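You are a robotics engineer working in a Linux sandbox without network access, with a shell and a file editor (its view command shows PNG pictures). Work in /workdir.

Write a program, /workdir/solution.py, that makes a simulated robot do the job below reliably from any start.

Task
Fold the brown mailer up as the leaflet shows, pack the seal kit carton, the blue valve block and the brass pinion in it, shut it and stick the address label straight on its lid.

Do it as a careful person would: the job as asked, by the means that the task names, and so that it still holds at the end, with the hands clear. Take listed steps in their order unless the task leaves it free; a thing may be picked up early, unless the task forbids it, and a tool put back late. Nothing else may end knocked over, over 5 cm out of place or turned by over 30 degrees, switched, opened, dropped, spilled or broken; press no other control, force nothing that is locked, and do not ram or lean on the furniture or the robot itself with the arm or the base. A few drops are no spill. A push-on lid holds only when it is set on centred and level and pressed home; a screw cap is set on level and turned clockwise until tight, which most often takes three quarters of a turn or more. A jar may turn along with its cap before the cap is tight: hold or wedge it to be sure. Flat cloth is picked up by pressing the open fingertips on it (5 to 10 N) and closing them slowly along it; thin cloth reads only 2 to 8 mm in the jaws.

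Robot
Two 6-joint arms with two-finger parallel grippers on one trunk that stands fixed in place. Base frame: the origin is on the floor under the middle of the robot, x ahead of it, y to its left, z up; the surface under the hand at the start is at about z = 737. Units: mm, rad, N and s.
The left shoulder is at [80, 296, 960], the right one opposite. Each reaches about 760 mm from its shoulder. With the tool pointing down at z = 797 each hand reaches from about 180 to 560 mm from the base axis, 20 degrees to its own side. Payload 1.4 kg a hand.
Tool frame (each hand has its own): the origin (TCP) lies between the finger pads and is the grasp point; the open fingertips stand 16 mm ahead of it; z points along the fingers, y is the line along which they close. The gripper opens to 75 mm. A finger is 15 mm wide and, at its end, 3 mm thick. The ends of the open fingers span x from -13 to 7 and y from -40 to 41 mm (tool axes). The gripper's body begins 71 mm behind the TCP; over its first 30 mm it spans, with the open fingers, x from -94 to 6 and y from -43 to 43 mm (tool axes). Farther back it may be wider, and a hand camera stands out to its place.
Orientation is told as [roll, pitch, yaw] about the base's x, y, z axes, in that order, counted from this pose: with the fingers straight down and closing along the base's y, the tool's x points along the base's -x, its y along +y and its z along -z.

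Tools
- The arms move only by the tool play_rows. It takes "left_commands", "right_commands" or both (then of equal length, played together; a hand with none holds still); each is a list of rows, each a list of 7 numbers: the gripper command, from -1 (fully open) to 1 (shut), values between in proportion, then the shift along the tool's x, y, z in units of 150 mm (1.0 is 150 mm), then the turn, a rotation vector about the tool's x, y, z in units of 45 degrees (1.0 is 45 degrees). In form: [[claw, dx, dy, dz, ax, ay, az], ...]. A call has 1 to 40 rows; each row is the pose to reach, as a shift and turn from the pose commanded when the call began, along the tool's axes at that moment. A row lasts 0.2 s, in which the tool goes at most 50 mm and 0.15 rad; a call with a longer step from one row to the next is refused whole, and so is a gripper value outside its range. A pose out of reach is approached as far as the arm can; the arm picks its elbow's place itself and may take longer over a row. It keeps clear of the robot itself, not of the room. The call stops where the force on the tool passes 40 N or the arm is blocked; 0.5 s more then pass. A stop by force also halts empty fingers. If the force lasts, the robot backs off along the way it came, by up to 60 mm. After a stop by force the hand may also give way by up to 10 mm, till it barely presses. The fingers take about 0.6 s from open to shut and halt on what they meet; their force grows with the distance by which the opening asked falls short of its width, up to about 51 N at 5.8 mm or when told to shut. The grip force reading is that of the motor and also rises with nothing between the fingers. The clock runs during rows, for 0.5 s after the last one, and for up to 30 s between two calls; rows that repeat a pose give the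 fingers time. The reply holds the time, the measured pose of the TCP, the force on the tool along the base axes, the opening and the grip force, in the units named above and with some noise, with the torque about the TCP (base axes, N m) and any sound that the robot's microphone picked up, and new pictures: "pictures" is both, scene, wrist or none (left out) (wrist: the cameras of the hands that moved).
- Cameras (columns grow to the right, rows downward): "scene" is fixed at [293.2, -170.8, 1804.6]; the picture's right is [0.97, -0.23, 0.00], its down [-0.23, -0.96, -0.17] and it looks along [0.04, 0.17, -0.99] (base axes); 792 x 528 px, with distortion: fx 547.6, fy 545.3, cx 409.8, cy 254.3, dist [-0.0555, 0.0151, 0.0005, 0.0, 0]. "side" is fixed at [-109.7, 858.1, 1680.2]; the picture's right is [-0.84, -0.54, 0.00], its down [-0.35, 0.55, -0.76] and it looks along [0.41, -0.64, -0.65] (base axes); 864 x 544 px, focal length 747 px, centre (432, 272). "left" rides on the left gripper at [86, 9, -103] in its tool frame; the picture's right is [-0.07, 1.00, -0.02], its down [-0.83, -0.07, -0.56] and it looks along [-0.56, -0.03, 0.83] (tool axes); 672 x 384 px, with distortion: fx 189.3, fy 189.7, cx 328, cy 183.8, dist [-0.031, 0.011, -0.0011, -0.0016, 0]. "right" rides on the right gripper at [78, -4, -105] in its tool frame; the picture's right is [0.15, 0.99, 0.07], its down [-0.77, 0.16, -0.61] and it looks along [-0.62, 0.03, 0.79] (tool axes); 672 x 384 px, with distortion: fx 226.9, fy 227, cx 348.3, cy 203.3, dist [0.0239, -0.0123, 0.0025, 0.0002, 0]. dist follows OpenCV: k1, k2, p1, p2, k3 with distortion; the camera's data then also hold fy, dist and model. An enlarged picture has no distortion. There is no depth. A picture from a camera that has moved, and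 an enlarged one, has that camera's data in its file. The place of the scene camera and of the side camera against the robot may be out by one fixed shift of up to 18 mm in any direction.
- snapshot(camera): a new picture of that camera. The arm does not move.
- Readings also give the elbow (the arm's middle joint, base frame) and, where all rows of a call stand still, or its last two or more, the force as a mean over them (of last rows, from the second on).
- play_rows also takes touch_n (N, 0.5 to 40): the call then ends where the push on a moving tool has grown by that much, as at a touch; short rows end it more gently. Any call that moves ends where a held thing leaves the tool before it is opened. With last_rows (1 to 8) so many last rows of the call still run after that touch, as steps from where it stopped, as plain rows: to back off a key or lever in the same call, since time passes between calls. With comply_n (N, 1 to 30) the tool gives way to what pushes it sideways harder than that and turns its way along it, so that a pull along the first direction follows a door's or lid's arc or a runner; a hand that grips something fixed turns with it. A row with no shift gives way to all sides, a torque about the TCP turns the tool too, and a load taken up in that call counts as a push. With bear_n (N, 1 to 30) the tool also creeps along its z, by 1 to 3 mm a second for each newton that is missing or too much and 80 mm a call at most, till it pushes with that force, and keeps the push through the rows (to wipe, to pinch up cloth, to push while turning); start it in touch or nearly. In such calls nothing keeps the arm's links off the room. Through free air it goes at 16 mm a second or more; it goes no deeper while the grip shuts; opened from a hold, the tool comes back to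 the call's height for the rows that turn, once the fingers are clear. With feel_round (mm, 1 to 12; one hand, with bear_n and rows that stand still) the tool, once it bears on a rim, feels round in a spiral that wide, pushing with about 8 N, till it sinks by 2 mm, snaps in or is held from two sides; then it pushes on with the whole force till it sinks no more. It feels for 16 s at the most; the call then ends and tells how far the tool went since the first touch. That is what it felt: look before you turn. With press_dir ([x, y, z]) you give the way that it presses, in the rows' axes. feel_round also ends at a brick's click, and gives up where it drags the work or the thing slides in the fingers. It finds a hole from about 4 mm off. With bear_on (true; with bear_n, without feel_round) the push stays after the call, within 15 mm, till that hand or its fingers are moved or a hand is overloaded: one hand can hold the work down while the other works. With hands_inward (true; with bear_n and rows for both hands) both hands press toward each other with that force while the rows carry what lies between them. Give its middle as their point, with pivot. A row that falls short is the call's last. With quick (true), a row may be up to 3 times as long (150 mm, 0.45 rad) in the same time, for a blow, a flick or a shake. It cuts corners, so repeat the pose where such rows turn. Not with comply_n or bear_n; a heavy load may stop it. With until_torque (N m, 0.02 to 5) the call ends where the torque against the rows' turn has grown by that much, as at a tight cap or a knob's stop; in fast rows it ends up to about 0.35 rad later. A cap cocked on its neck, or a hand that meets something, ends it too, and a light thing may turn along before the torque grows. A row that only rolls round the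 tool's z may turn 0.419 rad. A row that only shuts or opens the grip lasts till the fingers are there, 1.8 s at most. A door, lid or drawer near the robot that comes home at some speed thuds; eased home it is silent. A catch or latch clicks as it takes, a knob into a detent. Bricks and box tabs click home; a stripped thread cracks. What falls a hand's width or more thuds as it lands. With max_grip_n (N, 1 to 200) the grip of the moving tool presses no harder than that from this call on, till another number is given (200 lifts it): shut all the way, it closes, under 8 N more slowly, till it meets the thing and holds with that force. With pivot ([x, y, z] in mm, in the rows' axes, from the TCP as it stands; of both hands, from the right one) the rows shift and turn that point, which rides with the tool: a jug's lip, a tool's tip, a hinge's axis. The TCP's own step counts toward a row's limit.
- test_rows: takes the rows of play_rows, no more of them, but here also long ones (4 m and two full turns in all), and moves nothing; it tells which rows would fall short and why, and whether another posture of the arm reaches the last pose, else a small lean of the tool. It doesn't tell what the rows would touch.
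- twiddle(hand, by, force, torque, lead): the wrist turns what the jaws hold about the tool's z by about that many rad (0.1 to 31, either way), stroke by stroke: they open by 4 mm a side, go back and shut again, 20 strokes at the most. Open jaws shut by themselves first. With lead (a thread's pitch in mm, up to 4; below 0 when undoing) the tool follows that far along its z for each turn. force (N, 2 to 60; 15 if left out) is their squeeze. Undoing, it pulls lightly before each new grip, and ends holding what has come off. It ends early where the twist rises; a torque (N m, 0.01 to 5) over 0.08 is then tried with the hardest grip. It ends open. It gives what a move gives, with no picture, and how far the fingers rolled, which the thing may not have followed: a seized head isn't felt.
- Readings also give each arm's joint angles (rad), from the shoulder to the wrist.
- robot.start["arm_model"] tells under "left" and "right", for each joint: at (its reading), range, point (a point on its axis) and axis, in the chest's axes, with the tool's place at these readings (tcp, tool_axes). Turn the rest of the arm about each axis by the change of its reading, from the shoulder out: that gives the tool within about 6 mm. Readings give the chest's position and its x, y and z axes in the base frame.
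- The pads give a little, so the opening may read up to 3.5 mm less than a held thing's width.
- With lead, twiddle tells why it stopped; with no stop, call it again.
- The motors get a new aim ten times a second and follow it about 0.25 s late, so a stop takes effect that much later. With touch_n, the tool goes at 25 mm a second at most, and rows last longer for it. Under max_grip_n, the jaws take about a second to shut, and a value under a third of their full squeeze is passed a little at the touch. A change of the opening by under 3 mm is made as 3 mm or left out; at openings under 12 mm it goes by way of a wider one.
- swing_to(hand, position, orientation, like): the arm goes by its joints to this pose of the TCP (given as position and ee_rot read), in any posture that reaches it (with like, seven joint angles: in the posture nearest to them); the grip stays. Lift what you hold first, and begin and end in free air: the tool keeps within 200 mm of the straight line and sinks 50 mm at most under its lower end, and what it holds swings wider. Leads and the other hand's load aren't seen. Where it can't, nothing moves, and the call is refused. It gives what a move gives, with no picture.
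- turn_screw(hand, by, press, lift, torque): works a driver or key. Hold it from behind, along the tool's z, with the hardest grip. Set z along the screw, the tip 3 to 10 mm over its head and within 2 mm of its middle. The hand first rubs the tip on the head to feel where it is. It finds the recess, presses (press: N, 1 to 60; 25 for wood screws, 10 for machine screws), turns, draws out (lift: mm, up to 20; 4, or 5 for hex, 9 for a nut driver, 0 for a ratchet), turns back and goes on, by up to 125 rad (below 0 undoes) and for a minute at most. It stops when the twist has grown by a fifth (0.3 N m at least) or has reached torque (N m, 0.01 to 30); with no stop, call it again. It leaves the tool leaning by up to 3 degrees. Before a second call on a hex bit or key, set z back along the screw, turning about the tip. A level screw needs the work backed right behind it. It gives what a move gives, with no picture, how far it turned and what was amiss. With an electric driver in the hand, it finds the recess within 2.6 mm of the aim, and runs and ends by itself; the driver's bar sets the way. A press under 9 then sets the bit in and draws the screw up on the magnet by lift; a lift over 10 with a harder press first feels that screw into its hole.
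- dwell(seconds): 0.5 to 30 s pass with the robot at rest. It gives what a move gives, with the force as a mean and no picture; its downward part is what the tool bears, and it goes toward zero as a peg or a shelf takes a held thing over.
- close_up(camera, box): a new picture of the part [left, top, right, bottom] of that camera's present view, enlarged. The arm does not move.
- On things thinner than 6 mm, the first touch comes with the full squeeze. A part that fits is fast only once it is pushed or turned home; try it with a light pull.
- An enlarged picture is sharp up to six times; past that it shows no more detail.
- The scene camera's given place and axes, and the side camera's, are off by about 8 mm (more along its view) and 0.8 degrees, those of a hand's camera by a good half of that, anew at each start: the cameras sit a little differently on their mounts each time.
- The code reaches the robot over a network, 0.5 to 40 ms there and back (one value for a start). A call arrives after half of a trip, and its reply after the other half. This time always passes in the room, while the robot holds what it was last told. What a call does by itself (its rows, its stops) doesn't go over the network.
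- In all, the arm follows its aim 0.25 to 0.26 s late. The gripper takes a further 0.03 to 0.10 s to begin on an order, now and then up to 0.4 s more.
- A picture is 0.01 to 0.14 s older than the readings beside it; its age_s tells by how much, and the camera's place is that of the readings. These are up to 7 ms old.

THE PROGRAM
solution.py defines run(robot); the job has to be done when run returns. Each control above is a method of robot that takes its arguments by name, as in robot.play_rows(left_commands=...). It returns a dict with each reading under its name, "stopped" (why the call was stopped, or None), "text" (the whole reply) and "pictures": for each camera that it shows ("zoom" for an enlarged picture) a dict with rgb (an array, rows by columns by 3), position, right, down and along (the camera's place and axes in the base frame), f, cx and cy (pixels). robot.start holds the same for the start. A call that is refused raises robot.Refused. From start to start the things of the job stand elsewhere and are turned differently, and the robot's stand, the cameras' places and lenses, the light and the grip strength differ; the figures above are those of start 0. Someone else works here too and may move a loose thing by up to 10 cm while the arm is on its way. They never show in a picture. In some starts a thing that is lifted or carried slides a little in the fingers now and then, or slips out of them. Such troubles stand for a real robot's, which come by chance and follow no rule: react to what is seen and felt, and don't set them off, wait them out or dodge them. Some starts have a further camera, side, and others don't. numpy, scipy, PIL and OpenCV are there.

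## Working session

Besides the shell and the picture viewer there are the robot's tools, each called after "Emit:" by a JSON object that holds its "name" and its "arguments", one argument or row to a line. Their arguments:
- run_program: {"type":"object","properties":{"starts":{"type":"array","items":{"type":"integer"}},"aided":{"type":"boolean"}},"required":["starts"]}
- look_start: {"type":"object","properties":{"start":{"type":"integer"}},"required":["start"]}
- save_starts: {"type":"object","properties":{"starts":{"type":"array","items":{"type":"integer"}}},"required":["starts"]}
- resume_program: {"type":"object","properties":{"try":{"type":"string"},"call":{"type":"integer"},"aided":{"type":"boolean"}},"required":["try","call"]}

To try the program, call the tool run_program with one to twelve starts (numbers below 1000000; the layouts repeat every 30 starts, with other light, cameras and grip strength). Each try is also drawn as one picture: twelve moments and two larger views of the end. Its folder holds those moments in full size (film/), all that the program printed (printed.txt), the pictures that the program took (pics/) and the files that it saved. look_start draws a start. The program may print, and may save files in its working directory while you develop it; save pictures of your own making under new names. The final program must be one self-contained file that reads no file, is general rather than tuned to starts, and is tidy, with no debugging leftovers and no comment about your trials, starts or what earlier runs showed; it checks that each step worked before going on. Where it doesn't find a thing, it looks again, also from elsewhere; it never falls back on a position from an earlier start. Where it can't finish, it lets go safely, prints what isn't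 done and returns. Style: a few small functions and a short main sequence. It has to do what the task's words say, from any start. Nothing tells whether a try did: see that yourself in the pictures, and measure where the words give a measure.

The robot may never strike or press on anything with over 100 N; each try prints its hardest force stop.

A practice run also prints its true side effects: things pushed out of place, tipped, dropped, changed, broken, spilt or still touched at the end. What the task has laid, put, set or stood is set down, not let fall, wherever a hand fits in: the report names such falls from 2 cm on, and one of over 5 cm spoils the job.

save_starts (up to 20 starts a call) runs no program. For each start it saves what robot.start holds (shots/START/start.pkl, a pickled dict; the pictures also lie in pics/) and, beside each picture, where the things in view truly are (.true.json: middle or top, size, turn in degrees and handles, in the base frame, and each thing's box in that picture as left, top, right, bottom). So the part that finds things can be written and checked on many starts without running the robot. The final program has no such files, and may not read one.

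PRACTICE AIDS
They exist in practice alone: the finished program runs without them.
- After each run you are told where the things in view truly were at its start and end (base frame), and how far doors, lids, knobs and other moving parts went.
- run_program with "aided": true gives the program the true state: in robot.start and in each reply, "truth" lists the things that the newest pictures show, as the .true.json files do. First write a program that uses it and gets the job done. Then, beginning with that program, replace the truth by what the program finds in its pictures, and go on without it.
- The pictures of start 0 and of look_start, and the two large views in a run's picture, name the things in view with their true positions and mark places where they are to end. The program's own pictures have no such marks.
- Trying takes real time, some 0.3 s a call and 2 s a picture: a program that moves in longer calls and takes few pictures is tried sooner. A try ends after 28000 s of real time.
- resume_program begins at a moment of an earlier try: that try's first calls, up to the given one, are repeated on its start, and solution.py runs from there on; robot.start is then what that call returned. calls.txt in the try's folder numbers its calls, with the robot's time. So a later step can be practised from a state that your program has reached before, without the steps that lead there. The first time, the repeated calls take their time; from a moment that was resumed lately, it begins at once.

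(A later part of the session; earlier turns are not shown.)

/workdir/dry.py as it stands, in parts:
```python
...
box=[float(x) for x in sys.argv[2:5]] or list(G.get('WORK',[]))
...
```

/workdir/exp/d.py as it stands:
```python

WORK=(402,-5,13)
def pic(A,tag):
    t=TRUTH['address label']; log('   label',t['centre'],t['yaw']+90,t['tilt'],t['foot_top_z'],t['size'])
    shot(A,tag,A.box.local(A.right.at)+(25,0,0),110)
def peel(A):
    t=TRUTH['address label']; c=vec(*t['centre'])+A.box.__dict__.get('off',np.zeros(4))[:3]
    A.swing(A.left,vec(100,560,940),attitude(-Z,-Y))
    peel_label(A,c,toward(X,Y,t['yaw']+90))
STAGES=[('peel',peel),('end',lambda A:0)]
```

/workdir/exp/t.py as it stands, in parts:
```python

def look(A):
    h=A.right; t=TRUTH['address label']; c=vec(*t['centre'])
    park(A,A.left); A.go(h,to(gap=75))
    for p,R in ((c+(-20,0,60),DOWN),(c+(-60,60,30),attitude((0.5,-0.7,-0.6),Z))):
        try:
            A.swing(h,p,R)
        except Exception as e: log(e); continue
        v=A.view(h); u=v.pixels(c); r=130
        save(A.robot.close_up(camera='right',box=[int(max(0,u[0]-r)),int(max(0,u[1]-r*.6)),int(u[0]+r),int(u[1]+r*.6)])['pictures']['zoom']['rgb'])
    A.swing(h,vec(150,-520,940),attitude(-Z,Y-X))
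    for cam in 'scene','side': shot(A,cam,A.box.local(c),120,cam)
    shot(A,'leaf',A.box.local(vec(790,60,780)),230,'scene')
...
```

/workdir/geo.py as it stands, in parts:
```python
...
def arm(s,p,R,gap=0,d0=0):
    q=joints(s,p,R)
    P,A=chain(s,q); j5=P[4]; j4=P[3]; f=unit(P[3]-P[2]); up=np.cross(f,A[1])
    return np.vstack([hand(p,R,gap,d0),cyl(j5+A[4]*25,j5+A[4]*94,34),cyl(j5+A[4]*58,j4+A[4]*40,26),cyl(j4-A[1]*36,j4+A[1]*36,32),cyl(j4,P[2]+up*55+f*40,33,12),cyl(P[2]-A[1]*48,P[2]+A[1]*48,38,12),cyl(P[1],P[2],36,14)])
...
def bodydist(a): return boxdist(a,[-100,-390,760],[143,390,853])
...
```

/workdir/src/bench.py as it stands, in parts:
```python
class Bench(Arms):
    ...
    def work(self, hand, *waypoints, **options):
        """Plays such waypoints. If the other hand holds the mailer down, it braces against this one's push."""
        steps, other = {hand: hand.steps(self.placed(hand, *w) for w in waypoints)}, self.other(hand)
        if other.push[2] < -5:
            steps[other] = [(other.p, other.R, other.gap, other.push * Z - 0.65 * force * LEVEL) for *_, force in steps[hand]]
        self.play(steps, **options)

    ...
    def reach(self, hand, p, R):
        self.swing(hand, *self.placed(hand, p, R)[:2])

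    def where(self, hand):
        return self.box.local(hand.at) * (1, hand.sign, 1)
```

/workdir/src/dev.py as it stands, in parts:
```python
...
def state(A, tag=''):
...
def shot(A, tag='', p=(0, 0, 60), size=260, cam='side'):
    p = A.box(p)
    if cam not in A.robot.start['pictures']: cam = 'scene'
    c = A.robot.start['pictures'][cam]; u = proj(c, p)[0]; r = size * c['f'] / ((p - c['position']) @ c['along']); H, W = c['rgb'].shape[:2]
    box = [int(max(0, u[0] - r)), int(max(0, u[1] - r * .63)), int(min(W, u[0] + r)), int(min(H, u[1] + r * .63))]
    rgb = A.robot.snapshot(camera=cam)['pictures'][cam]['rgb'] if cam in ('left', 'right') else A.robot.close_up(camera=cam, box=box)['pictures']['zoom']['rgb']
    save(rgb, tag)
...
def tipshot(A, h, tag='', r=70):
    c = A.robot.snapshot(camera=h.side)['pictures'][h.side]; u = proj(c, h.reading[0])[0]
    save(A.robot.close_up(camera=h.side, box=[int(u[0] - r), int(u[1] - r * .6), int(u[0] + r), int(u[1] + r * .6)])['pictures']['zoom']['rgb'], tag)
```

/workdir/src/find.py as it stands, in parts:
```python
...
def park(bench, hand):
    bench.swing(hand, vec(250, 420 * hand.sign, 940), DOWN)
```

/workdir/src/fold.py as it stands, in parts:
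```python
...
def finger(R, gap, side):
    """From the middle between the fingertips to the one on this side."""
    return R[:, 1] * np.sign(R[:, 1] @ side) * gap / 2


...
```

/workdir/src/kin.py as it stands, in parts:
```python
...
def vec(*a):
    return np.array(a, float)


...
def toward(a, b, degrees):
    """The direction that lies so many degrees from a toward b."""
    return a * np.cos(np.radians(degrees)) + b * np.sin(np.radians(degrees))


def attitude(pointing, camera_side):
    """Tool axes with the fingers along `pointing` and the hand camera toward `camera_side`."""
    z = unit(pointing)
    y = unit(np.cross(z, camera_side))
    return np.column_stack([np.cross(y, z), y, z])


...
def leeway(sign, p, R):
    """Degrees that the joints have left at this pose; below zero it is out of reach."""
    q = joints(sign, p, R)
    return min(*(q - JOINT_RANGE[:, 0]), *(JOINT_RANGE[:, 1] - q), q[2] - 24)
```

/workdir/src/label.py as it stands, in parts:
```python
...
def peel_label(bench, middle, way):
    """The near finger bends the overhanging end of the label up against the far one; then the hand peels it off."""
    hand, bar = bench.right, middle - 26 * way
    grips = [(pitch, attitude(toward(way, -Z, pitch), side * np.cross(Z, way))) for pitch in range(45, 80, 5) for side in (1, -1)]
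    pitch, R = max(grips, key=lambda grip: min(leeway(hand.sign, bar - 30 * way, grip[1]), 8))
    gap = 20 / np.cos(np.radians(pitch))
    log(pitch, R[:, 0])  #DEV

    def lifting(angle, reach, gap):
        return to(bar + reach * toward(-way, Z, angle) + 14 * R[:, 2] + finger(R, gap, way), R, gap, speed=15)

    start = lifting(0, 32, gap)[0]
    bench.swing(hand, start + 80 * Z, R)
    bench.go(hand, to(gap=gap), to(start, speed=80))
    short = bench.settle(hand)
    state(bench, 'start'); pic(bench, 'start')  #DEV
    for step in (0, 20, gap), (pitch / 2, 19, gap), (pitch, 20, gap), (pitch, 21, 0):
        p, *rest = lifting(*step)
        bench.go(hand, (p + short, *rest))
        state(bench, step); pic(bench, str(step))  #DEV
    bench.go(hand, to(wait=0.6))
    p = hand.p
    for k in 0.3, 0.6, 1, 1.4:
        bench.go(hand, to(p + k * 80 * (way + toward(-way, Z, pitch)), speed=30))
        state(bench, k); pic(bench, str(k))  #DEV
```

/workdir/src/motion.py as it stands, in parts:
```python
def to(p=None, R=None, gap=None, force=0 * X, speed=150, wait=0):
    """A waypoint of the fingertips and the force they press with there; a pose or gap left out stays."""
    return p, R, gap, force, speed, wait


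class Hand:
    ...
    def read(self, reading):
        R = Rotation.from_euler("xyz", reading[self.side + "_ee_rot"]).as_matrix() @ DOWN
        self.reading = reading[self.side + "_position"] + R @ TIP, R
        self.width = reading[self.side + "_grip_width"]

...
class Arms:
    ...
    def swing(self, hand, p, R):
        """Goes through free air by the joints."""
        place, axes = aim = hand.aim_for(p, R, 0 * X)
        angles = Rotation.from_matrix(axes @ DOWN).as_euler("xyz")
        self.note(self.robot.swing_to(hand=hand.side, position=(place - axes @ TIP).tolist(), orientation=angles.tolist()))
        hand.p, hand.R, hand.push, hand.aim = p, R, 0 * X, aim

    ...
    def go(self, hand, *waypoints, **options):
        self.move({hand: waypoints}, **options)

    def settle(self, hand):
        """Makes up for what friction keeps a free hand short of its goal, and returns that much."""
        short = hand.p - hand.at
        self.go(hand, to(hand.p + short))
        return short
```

View /workdir/pics/m.png

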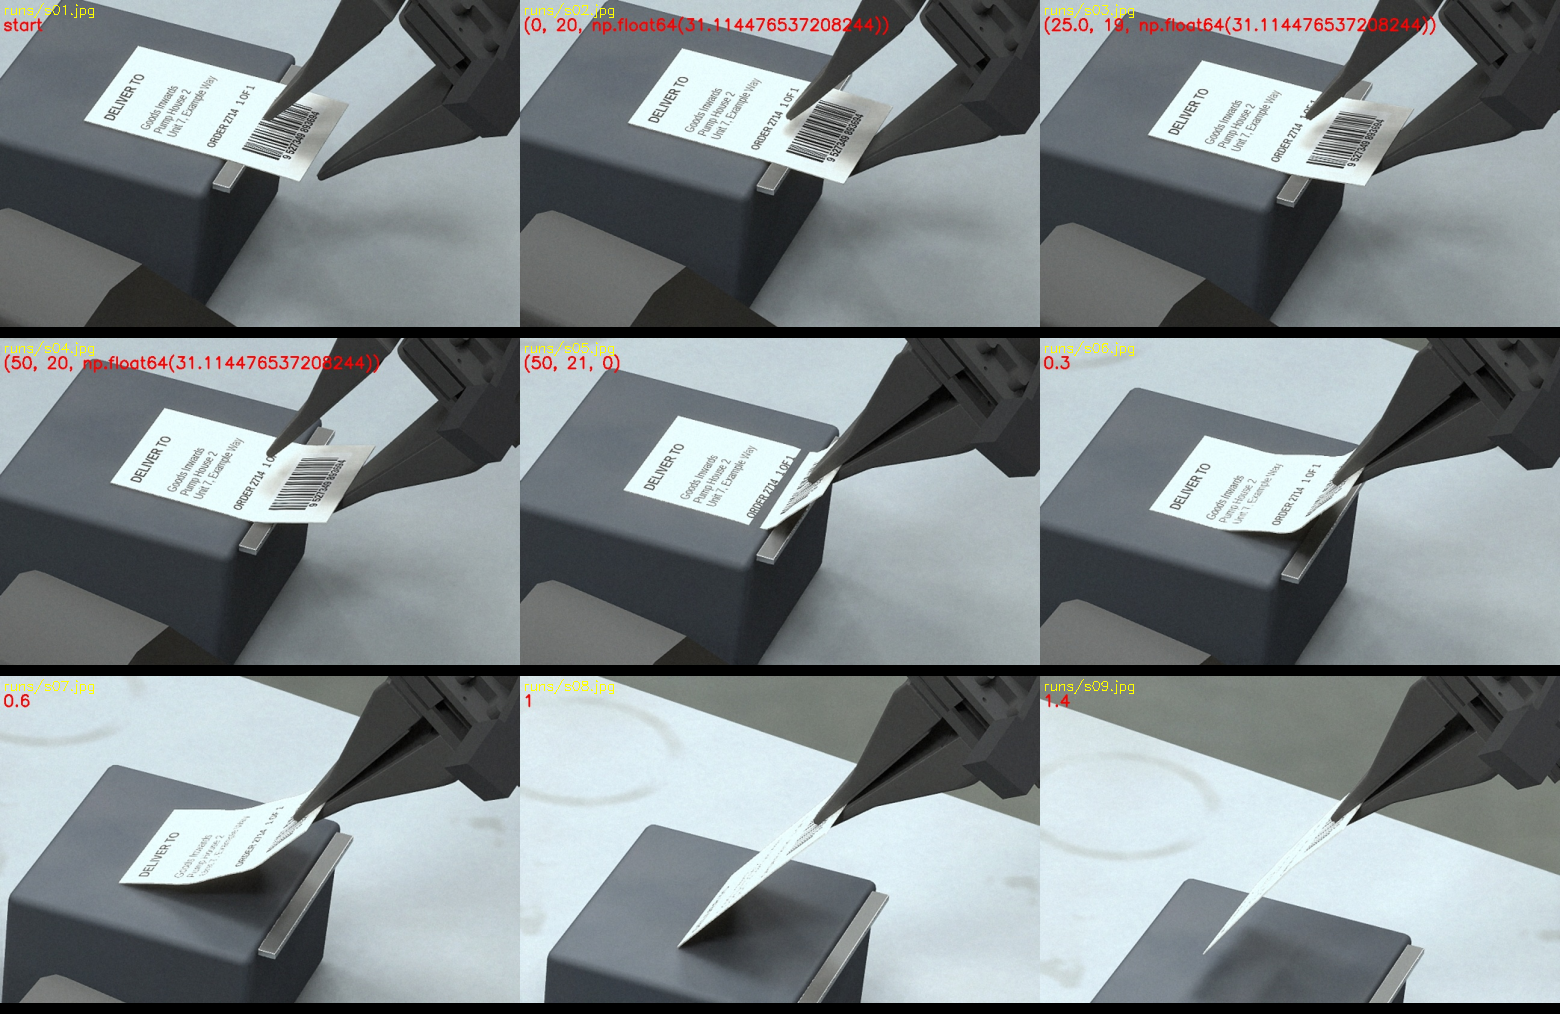

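```bash
cd /workdir && python3 - <<'E'
s=open('/workdir/src/label.py').read()
s=s.replace("middle - 26 * way","middle - 14 * way").replace("lifting(0, 32, gap)","lifting(0, 44, gap)").replace("(0, 20, gap), (pitch / 2, 19, gap), (pitch, 20, gap), (pitch, 21, 0)","(0, 32, gap), (18, 31, gap), (36, 31, gap), (40, 34, 0)")
s+='''

def stick_label(bench):
    hand, presser, far = bench.right, bench.left, vec(51, 0, 75)
    R = attitude(toward(X, -Z, 40), Y * np.sign(hand.R[1, 0]) * hand.sign)
    bench.reach(hand, far + (-60, 0, 90), R)
    bench.work(hand, to(far + 81 * toward(-X, Z, 47) + 8 * Z, speed=50))
    short = bench.settle(hand) @ bench.box.R * (1, hand.sign, 1)
    state(bench, 'over'); pic(bench, 'over')  #DEV
    for a, r in (47, 81), (30, 81), (15, 80), (4, 79):
        bench.work(hand, to(far + short + r * toward(-X, Z, a), speed=30))
        state(bench, a); pic(bench, str(a))  #DEV
    R = attitude((0, -0.6, -1), Y)
    bench.reach(presser, vec(25, 60, 170), R)
    bench.work(presser, to((25, 0, 95), gap=0), to((25, 0, 75), force=-6 * Z, speed=40))
    state(bench, 'press'); pic(bench, 'press')  #DEV
    bench.go(hand, to(hand.p + finger(hand.R, 16, Z), gap=16, wait=0.6))
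    state(bench, 'open'); pic(bench, 'open')  #DEV
    for _ in range(3):
        bench.go(hand, to(hand.p - 15 * bench.box.R[:, 0], speed=20))
        state(bench, 'out'); pic(bench, 'out')  #DEV
    bench.go(hand, to(hand.p + 40 * Z))
    park(bench, hand)


def rub_label(bench):
    presser = bench.left
    for x in 40, 24, 8, -8, -24, -40:
        bench.work(presser, to(bench.where(presser) + 6 * Z), to((x + 3, 0, 84)), to((x + 3, 0, 74), force=-6 * Z, speed=40, wait=0.2))
        state(bench, x); pic(bench, str(x), 0)  #DEV
    bench.work(presser, to((0, 100, 170)))
'''
open('/workdir/src/label.py','w').write(s)
s=open('/workdir/exp/d.py').read()
s=s.replace("def pic(A,tag):","def pic(A,tag,on=1):").replace("    shot(A,tag","    if on and A.left.push.any(): tipshot(A,A.right,tag,90)\n    elif on: shot(A,tag").replace("('end',lambda A:0)","('stick',stick_label),('rub',rub_label),('look',look),('end',lambda A:0)").replace("STAGES","def look(A):\n    A.swing(A.left,vec(100,560,940),attitude(-Z,-Y)); A.robot.dwell(seconds=3); shot(A,'end',(0,0,74),100); shot(A,'end',(0,0,74),150,'scene'); pic(A,'',0)\nSTAGES")
open('/workdir/exp/d.py','w').write(s)
E
./mk exp/d.py from=058_start0:end as=peel; python3 dry.py 0
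```

```text
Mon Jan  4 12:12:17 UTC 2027
resume 058_start0 call 229
!!  ARMS stick_label:793=19
!! right J6 stick_label:796=-1 stick_label:798=-1
dry: t 48 calls 63
```

```bash
cd /workdir && cat > t.py <<'E'
exec(open('/workdir/geo.py').read())
for x,y in (400,0),(430,0),(400,-50),(430,60):
  for hd in -10,0,10,20,30,40:
    a=toward(X,Y,hd); s=np.cross(Z,a); p=vec(x,y,815)
    out=[]
    for pitch in 20,30,40,50:
        r=[]
        for side in 1,-1:
            R=attitude(toward(a,-Z,pitch),side*s)
            l=min(leeway(-1,p+d,R) for d in (-30*a,-70*a,70*Z)); A=arm(-1,p-70*a,R,20,45)
            r.append(f"{l:3.0f}{'B' if bodydist(A)<20 else ' '}")
        out.append(''.join(r))
    print(x,y,hd,' | '.join(out))
E
python3 t.py; sed -i 's/toward(X, -Z, 40)/toward(X, -Z, 30)/' src/label.py; ./mk exp/d.py from=058_start0:end as=peel; python3 dry.py 0
```

```text
400 0 -10 -41B 19B | -43  29  | -42  39  | -40  49 
400 0 0 -14B 23B | -21  33  | -24  42  | -24  52 
400 0 10   3B 32B |  -3  39  |  -7  45  |  -9  51 
400 0 20  -3B 19B |  10  29  |   7  34  |   6  42 
400 0 30 -11B  3B |  12  20  |  18  26  |  20  34 
400 0 40 -10  -8B |  14  15  |  20  21  |  28  29 
430 0 -10 -29B 20B | -34  30  | -35  40  | -35  49 
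430 0 0  -6B 26B | -14  35  | -18  44  | -19  53 
430 0 10   8B 34B |   1  42  |  -2  47  |  -4  54 
430 0 20   1  18B |  14  31  |  11  37  |  10  45 
430 0 30  -4   5  |  18  24  |  23  30  |  23  38 
430 0 40  -2  -3B |  20  19  |  26  25  |  34  32 
400 -50 -10 -33B 20B | -36  30  | -36  40  | -35  50 
400 -50 0  -8B 25B | -15  34  | -18  44  | -18  49 
400 -50 10  -2B 24B |   2  28  |  -1  33  |  -2  39 
400 -50 20 -19B  5B |   6  17  |  12  23  |  13  31 
400 -50 30 -23B-12B |   5  10  |  11  16  |  20  24 
400 -50 40 -15 -22B |   9   6  |  15  12  |  23  21 
430 60 -10 -37B 19B | -41  29  | -41  39  | -40  36 
430 60 0 -12B 24B | -20  33  | -24  43  | -25  50 
430 60 10   3B 33B |  -4  40  |  -8  48  | -10  57 
430 60 20  14  30B |   9  45  |   5  52  |   3  57 
430 60 30   7  18  |  19  37  |  17  43  |  16  47 
430 60 40   6   9B |  28  30  |  28  36  |  28  37 
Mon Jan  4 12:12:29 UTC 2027
resume 058_start0 call 229
dry: t 48 calls 63
```

Emit:
{"name": "resume_program", "arguments": {
  "try": "058_start0",
  "call": 229,
  "aided": true
}}

```text
start 0: the program ran to its end; ended at 360 s after 7 calls; force stops 1, the hardest at 48 N; side effects: sp label is still touched; picture: runs/061_start0/film.png
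truly, at the start (base frame, mm): brown mailer middle [382.0, 15.0, 739.0], turned -96.0 degrees; seal kit carton middle [328.0, 345.0, 746.0], turned 45.0 degrees; brown mailer inside top [386.0, 15.0, 740.0], turned -96.0 degrees; blue valve block middle [481.0, 296.0, 745.0], turned -13.0 degrees; brass pinion middle [250.0, 260.0, 745.0], turned 61.0 degrees; address label middle [371.0, -345.0, 812.0], turned -84.0 degrees; label feeder middle [406.0, -342.0, 775.0], turned -84.0 degrees; brown mailer left front ear middle [297.0, 161.0, 739.0], turned to -0.0 degrees (shut 90.0, open 0.0); brown mailer left inner wall middle [408.0, 238.0, 739.0], turned to 0.0 degrees (shut 90.0, open 0.0); brown mailer left wall top middle [403.0, 199.0, 739.0], turned to 0.0 degrees (shut 90.0, open 0.0); brown mailer left outer wall middle [399.0, 160.0, 739.0], turned to 0.0 degrees (shut 90.0, open 0.0); brown mailer right inner wall middle [357.0, -207.0, 739.0], turned to 0.0 degrees (shut 90.0, open 0.0); brown mailer right wall top middle [362.0, -168.0, 739.0], turned to 0.0 degrees (shut 90.0, open 0.0); brown mailer front wall middle [280.0, 27.0, 739.0], turned to 0.0 degrees (shut 90.0, open 0.0); brown mailer left back ear middle [499.0, 138.0, 739.0], turned to 0.0 degrees (shut 90.0, open 0.0); brown mailer right outer wall middle [366.0, -129.0, 739.0], turned to -0.0 degrees (shut 90.0, open 0.0)
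truly, at the end (base frame, mm): brown mailer middle [402.0, -5.0, 739.0], turned -77.0 degrees; seal kit carton middle [328.0, 345.0, 746.0], turned 45.0 degrees; blue valve block middle [481.0, 296.0, 745.0], turned -13.0 degrees; brass pinion middle [250.0, 260.0, 745.0], turned 61.0 degrees; address label middle [371.0, -344.0, 817.0], turned -84.0 degrees; label feeder middle [406.0, -342.0, 775.0], turned -84.0 degrees; brown mailer right wall top middle [425.0, -108.0, 812.0], turned to 81.8 degrees (shut 90.0, open 0.0); brown mailer right outer wall middle [425.0, -111.0, 775.0], turned to 89.7 degrees (shut 90.0, open 0.0); brown mailer right inner wall middle [424.0, -104.0, 777.0], turned to 97.5 degrees (shut 90.0, open 0.0); brown mailer front wall middle [337.0, -19.0, 775.0], turned to 89.3 degrees (shut 90.0, open 0.0); brown mailer tuck flap middle [340.0, -19.0, 774.0], turned to 88.6 degrees (shut 90.0, open 0.0); brown mailer lid middle [402.0, -5.0, 809.0], turned to 91.0 degrees (shut 90.0, open 0.0); brown mailer back wall middle [466.0, 9.0, 775.0], turned to 91.0 degrees (shut 90.0, open 0.0); brown mailer left lid wing middle [383.0, 84.0, 782.0], turned to 103.2 degrees (shut 90.0, open 0.0); brown mailer left inner wall middle [380.0, 94.0, 777.0], turned to 98.1 degrees (shut 90.0, open 0.0); brown mailer left wall top middle [379.0, 98.0, 812.0], turned to 81.3 degrees (shut 90.0, open 0.0)
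truly, parts that move: brown mailer left front ear turns from 90 (shut) to 0 (open) degrees: -0 at the start, -0 to 89.6 on the way, 89.6 at the end; brown mailer left inner wall turns from 90 (shut) to 0 (open) degrees: 0 at the start, 0 to 98.1 on the way, 98.1 at the end; brown mailer left wall top turns from 90 (shut) to 0 (open) degrees: 0 at the start, 0 to 81.3 on the way, 81.3 at the end; brown mailer left outer wall turns from 90 (shut) to 0 (open) degrees: 0 at the start, 0 to 89.7 on the way, 89.7 at the end; brown mailer right inner wall turns from 90 (shut) to 0 (open) degrees: 0 at the start, 0 to 97.5 on the way, 97.5 at the end; brown mailer right wall top turns from 90 (shut) to 0 (open) degrees: 0 at the start, 0 to 81.8 on the way, 81.8 at the end; brown mailer front wall turns from 90 (shut) to 0 (open) degrees: 0 at the start, 0 to 89.3 on the way, 89.3 at the end; brown mailer left back ear turns from 90 (shut) to 0 (open) degrees: 0 at the start, 0 to 0 on the way, 0 at the end
```

```bash
cd /workdir && ./last 1 5 380 | sed 's/\[64.0, 96.0, 0.0\]//; s/np.float64(31.114476537208244)//'
```

```text
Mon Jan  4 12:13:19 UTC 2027
== runs/061_start0
== peel call 229
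45 [-0.1  1.   0. ]
[start] 359 l=(-175,619,201 e -1,1,0 w26 F-0.2,-0.1,0.5 N3) r=(-145,-318,81 e 1,-4,-16 w28 F32.1,2.1,-27.5 N37) box=402,-5,739,13,0 BW=91 FW=89 LBE=90 LFE=90 LIW=98 LLW=103 LOW=90 LWT=81 L=91 RBE=90 RFE=90 RIW=98 RLW=103 ROW=90 RWT=82 TF=89
   label [371.0, -345.0, 813.0] 6.0 0 [810.0, 817.0] 
EXC Failed('stopped in row 2 (right hand): the force on the tool passed its limit at 48 N (the readings are from after the stop); the commanded pose is now the measured one') ['peel:908', 'peel_label:770', 'go:209', 'move:189', 'play:199', 'note:178']
[exc] 360 l=(-175,619,201 e 0,0,0 w26 F0.0,0.0,0.0 N0) r=(-145,-318,85 e 0,0,0 w28 F0.0,0.0,0.0 N10)
```

View /workdir/pics/m.png

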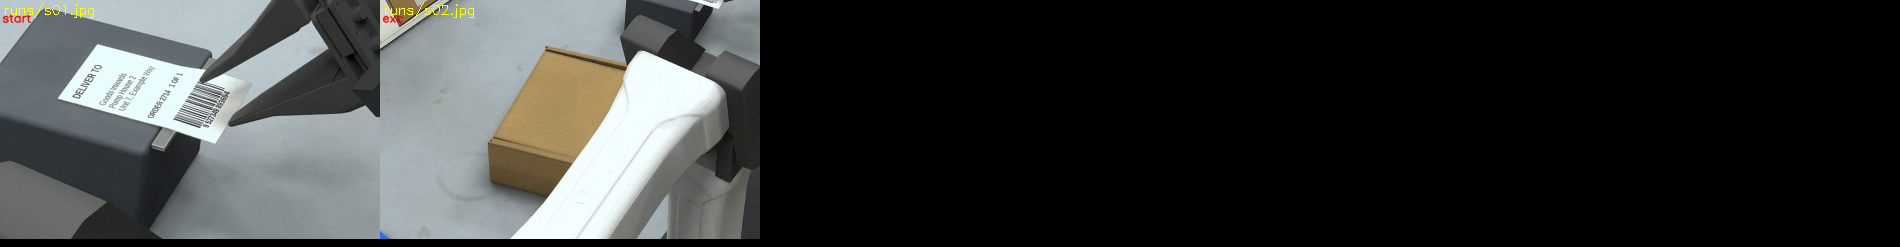

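```bash
cd /workdir && sed -i 's/lifting(0, 44, gap)/lifting(0, 48, gap)/; s/bench.swing(hand, start + 80 \* Z, R)/bench.swing(hand, start + 80 * Z - 15 * way, R)/; s/to(gap=gap), to(start, speed=80)/to(gap=gap), to(start - 15 * way, speed=80), to(start, speed=20)/' src/label.py; ./mk exp/d.py from=058_start0:end as=peel; python3 dry.py 0
```

```text
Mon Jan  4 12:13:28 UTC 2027
resume 058_start0 call 229
dry: t 49 calls 63
```

Emit:
{"name": "resume_program", "arguments": {
  "try": "058_start0",
  "call": 229,
  "aided": true
}}

```text
start 0: the program ran to its end; ended at 411 s after 63 calls; force stops 0; side effects: none; picture: runs/062_start0/film.png
truly, at the start (base frame, mm): brown mailer middle [382.0, 15.0, 739.0], turned -96.0 degrees; seal kit carton middle [328.0, 345.0, 746.0], turned 45.0 degrees; brown mailer inside top [386.0, 15.0, 740.0], turned -96.0 degrees; blue valve block middle [481.0, 296.0, 745.0], turned -13.0 degrees; brass pinion middle [250.0, 260.0, 745.0], turned 61.0 degrees; address label middle [371.0, -345.0, 812.0], turned -84.0 degrees; label feeder middle [406.0, -342.0, 775.0], turned -84.0 degrees; brown mailer left front ear middle [297.0, 161.0, 739.0], turned to -0.0 degrees (shut 90.0, open 0.0); brown mailer left inner wall middle [408.0, 238.0, 739.0], turned to 0.0 degrees (shut 90.0, open 0.0); brown mailer left wall top middle [403.0, 199.0, 739.0], turned to 0.0 degrees (shut 90.0, open 0.0); brown mailer left outer wall middle [399.0, 160.0, 739.0], turned to 0.0 degrees (shut 90.0, open 0.0); brown mailer right inner wall middle [357.0, -207.0, 739.0], turned to 0.0 degrees (shut 90.0, open 0.0); brown mailer right wall top middle [362.0, -168.0, 739.0], turned to 0.0 degrees (shut 90.0,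 open 0.0); brown mailer front wall middle [280.0, 27.0, 739.0], turned to 0.0 degrees (shut 90.0, open 0.0); brown mailer left back ear middle [499.0, 138.0, 739.0], turned to 0.0 degrees (shut 90.0, open 0.0); brown mailer right outer wall middle [366.0, -129.0, 739.0], turned to -0.0 degrees (shut 90.0, open 0.0)
truly, at the end (base frame, mm): brown mailer middle [404.0, -6.0, 739.0], turned -78.0 degrees; seal kit carton middle [328.0, 345.0, 746.0], turned 45.0 degrees; blue valve block middle [481.0, 296.0, 745.0], turned -13.0 degrees; brass pinion middle [250.0, 260.0, 745.0], turned 61.0 degrees; address label middle [408.0, -7.0, 811.0], turned -77.0 degrees; label feeder middle [406.0, -342.0, 775.0], turned -84.0 degrees; brown mailer right wall top middle [427.0, -109.0, 812.0], turned to 81.8 degrees (shut 90.0, open 0.0); brown mailer right outer wall middle [428.0, -112.0, 775.0], turned to 89.7 degrees (shut 90.0, open 0.0); brown mailer right inner wall middle [426.0, -105.0, 777.0], turned to 97.5 degrees (shut 90.0, open 0.0); brown mailer right lid wing middle [425.0, -94.0, 782.0], turned to 103.0 degrees (shut 90.0, open 0.0); brown mailer front wall middle [339.0, -20.0, 775.0], turned to 89.3 degrees (shut 90.0, open 0.0)
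truly, parts that move: brown mailer left front ear turns from 90 (shut) to 0 (open) degrees: -0 at the start, -0 to 89.6 on the way, 89.6 at the end; brown mailer left inner wall turns from 90 (shut) to 0 (open) degrees: 0 at the start, 0 to 98.1 on the way, 98.1 at the end; brown mailer left wall top turns from 90 (shut) to 0 (open) degrees: 0 at the start, 0 to 81.3 on the way, 81.3 at the end; brown mailer left outer wall turns from 90 (shut) to 0 (open) degrees: 0 at the start, 0 to 89.7 on the way, 89.7 at the end; brown mailer right inner wall turns from 90 (shut) to 0 (open) degrees: 0 at the start, 0 to 97.5 on the way, 97.5 at the end; brown mailer right wall top turns from 90 (shut) to 0 (open) degrees: 0 at the start, 0 to 81.8 on the way, 81.8 at the end; brown mailer front wall turns from 90 (shut) to 0 (open) degrees: 0 at the start, 0 to 89.4 on the way, 89.3 at the end; brown mailer left back ear turns from 90 (shut) to 0 (open) degrees: 0 at the start, 0 to 0 on the way, 0 at the end
```

```bash
cd /workdir && ./last 1 5 380 | sed 's/\[64.0, 96.0, 0.0\]//; s/np.float64([0-9.]*)//'
```

```text
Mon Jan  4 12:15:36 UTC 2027
== runs/062_start0
== peel call 229
45 [-0.1  1.   0. ]
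[start] 360 l=(-175,619,201 e -1,1,0 w26 F-0.2,-0.1,0.5 N2) r=(-148,-320,75 e 1,-1,-0 w28 F3.6,0.4,-3.1 N4) box=402,-5,739,13,0 BW=91 FW=89 LBE=90 LFE=90 LIW=98 LLW=103 LOW=90 LWT=81 L=91 RBE=90 RFE=90 RIW=98 RLW=103 ROW=90 RWT=82 TF=89
   label [371.0, -345.0, 812.0] 6.0 0 [811.0, 813.0] 
[(0, 32, )] 362 r=(-133,-321,73 e 3,-2,2 w28 F1.3,0.1,-0.8 N4)
   label [371.0, -345.0, 812.0] 6.0 0 [812.0, 813.0] 
[(18, 31, )] 363 r=(-132,-321,80 e 4,-2,5 w28 F-0.2,0.1,0.9 N3)
   label [371.0, -345.0, 816.0] 6.0 0 [812.0, 819.0] 
[(36, 31, )] 365 r=(-129,-321,87 e 5,-3,5 w28 F0.9,0.0,0.4 N3)
   label [373.0, -345.0, 820.0] 6.0 0 [812.0, 828.0] 
[(40, 34, 0)] 366 r=(-132,-323,88 e -2,1,-1 w0 F-2.1,-0.2,2.1 N4)
   label [377.0, -345.0, 825.0] 6.0 3 [813.0, 838.0] 
[0.3] 369 r=(-129,-322,102 e 1,-1,2 w0 F-1.1,0.0,0.8 N3)
   label [378.0, -345.0, 832.0] 6.0 22 [812.0, 852.0] 
[0.6] 370 r=(-122,-324,119 e 1,-0,2 w0 F0.1,-0.1,-0.1 N2)
   label [381.0, -345.0, 841.0] 6.0 35 [812.0, 869.0] 
[1] 372 r=(-111,-324,141 e 0,-1,2 w0 F-2.2,-0.2,1.8 N2)
   label [384.0, -343.0, 854.0] 6.0 51 [817.0, 891.0] 
[1.4] 374 r=(-102,-324,164 e 1,-2,2 w0 F-1.0,-0.1,0.9 N3)
   label [392.0, -343.0, 877.0] 6.0 52 [840.0, 914.0] 
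[peel done] 374 
== stick call 251
[over] 377 r=(-4,-0,142 e -1,1,-1 w0 F0.9,0.3,-0.3 N2)
   label [420.0, -2.0, 860.0] 13.0 39 [831.0, 889.0] 
[47] 378 r=(-3,1,135 e -1,-1,-2 w0 F0.3,0.1,0.1 N2)
   label [421.0, -2.0, 853.0] 13.0 39 [824.0, 882.0] 
[30] 379 r=(-18,1,116 e -2,-1,-2 w0 F-0.2,-0.2,0.6 N6)
   label [411.0, -5.0, 838.0] 13.0 33 [813.0, 863.0] 
[15] 381 r=(-25,2,96 e -1,-1,-2 w0 F-0.7,-0.4,1.0 N2)
   label [407.0, -5.0, 828.0] 13.0 17 [813.0, 843.0] 
[4] 382 r=(-26,1,81 e -1,-0,-2 w0 F-0.2,-0.3,0.6 N2)
   label [407.0, -6.0, 820.0] 13.0 2 [812.0, 829.0] 
[press] 386 l=(20,10,77 e 5,-10,-2 w0 F0.2,-2.3,-9.0 N11)
   label [407.0, -6.0, 820.0] 13.0 0 [811.0, 828.0] 
[open] 387 r=(-25,-1,84 e 1,1,2 w16 F0.7,0.1,-0.3 N2)
   label [406.0, -7.0, 817.0] 13.0 1 [811.0, 823.0] 
[out] 388 r=(-39,-1,83 e -0,1,3 w16 F-3.0,-1.4,2.3 N3)
   label [405.0, -7.0, 813.0] 13.0 1 [811.0, 816.0] 
[out] 390 r=(-53,0,84 e -0,0,2 w16 F-2.5,-1.2,2.0 N3)
   label [405.0, -7.0, 811.0] 13.0 1 [809.0, 813.0] 
[out] 391 r=(-69,-1,83 e 0,1,3 w16 F-1.9,-1.1,1.4 N4)
   label [405.0, -7.0, 811.0] 13.0 1 [809.0, 813.0] 
[stick done] 394 r=(-250,-368,199 e 1,-1,3 w16 F0.3,0.2,2.6 N3)
== rub call 281
[40] 396 l=(33,7,77 e 10,-7,-3 w0 F0.4,-1.3,-8.8 N10) r=(-243,-372,200 e 1,-0,2 w16 F0.2,0.2,1.3 N2) box=406,-7,739,13,0
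   label [409.0, -8.0, 811.0] 13.0 2 [809.0, 813.0] 
[24] 397 l=(27,5,77 e -0,-5,-3 w0 F-0.0,-1.5,-8.3 N10)
   label [409.0, -8.0, 811.0] 13.0 2 [809.0, 813.0] 
[8] 399 l=(14,6,76 e -3,-6,-2 w0 F-0.3,-1.4,-8.1 N8)
   label [408.0, -8.0, 811.0] 13.0 2 [809.0, 813.0] 
[-8] 401 l=(-5,5,76 e -0,-5,-2 w0 F-0.3,-1.3,-8.0 N8)
   label [408.0, -9.0, 811.0] 13.0 2 [809.0, 813.0] 
[-24] 402 l=(-25,5,75 e 4,-5,-1 w0 F0.0,-1.4,-8.0 N8)
   label [408.0, -9.0, 811.0] 13.0 2 [809.0, 813.0] 
[-40] 404 l=(-39,5,74 e 2,-5,-0 w0 F-0.2,-0.9,-7.5 N9)
   label [408.0, -9.0, 811.0] 13.0 2 [809.0, 813.0] 
[rub done] 406 l=(0,97,167 e -0,3,3 w0 F-0.1,0.6,1.7 N4) box=404,-6,739,12,0
== look call 288
   label [408.0, -7.0, 811.0] 13.0 2 [809.0, 813.0] 
[look done] 411 l=(-188,616,198 e -0,2,4 w0 F-0.2,0.5,2.7 N3)
== end call 292
[end done] 411 
```

View /workdir/pics/m.png

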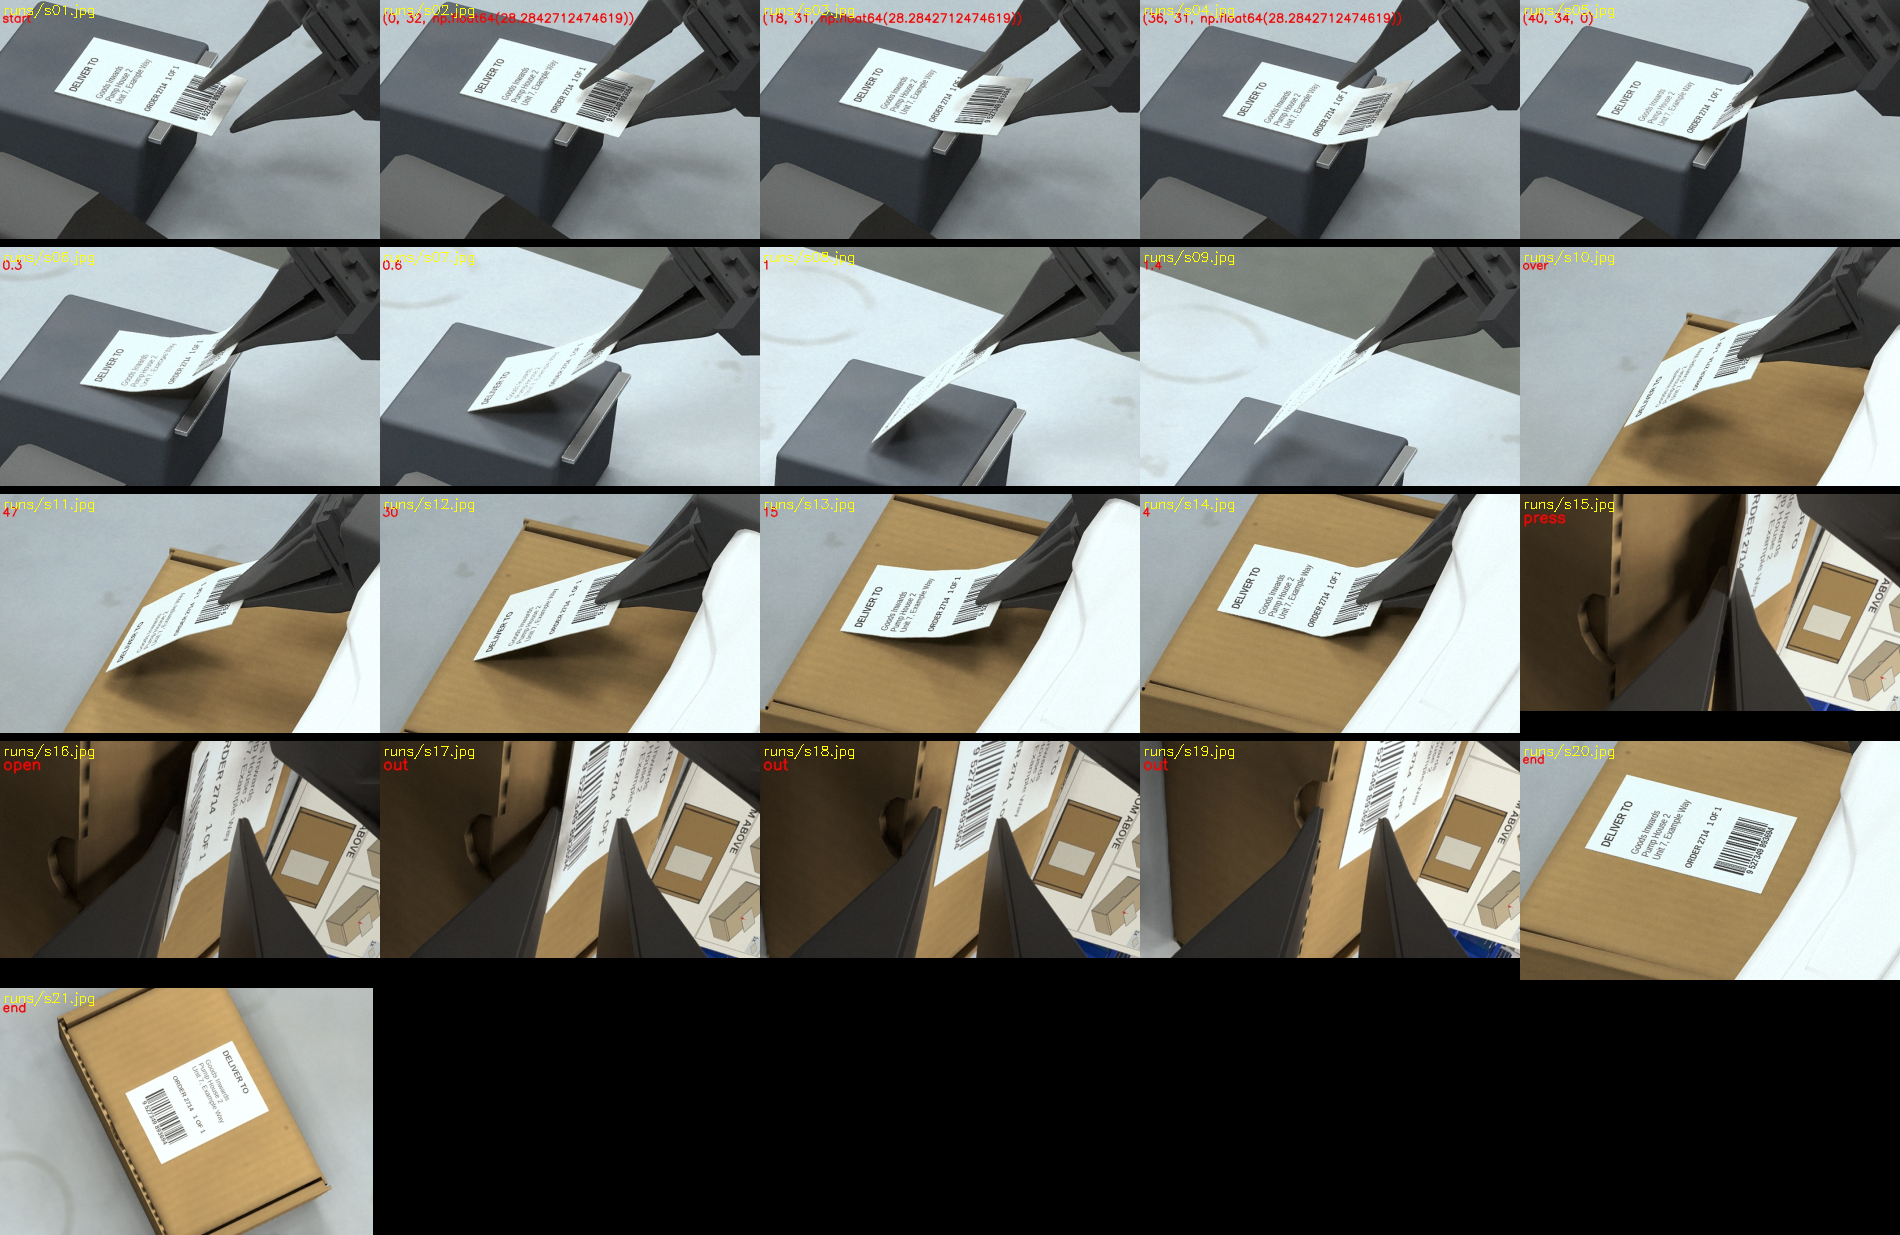

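```bash
cd /workdir
python3 lay.py; python3 - <<'E'
import cv2,numpy as np
ims=[cv2.resize(cv2.imread(f'/workdir/shots/{n}/pics/000_scene.png'),(330,220),interpolation=cv2.INTER_AREA) for n in range(30)]
for n,i in enumerate(ims): cv2.putText(i,str(n),(3,20),0,.7,(0,0,255),2)
cv2.imwrite('/workdir/pics/a.png',np.vstack([np.hstack(ims[i:i+6]) for i in range(0,30,6)]))
E
```

```text
(no output)
```

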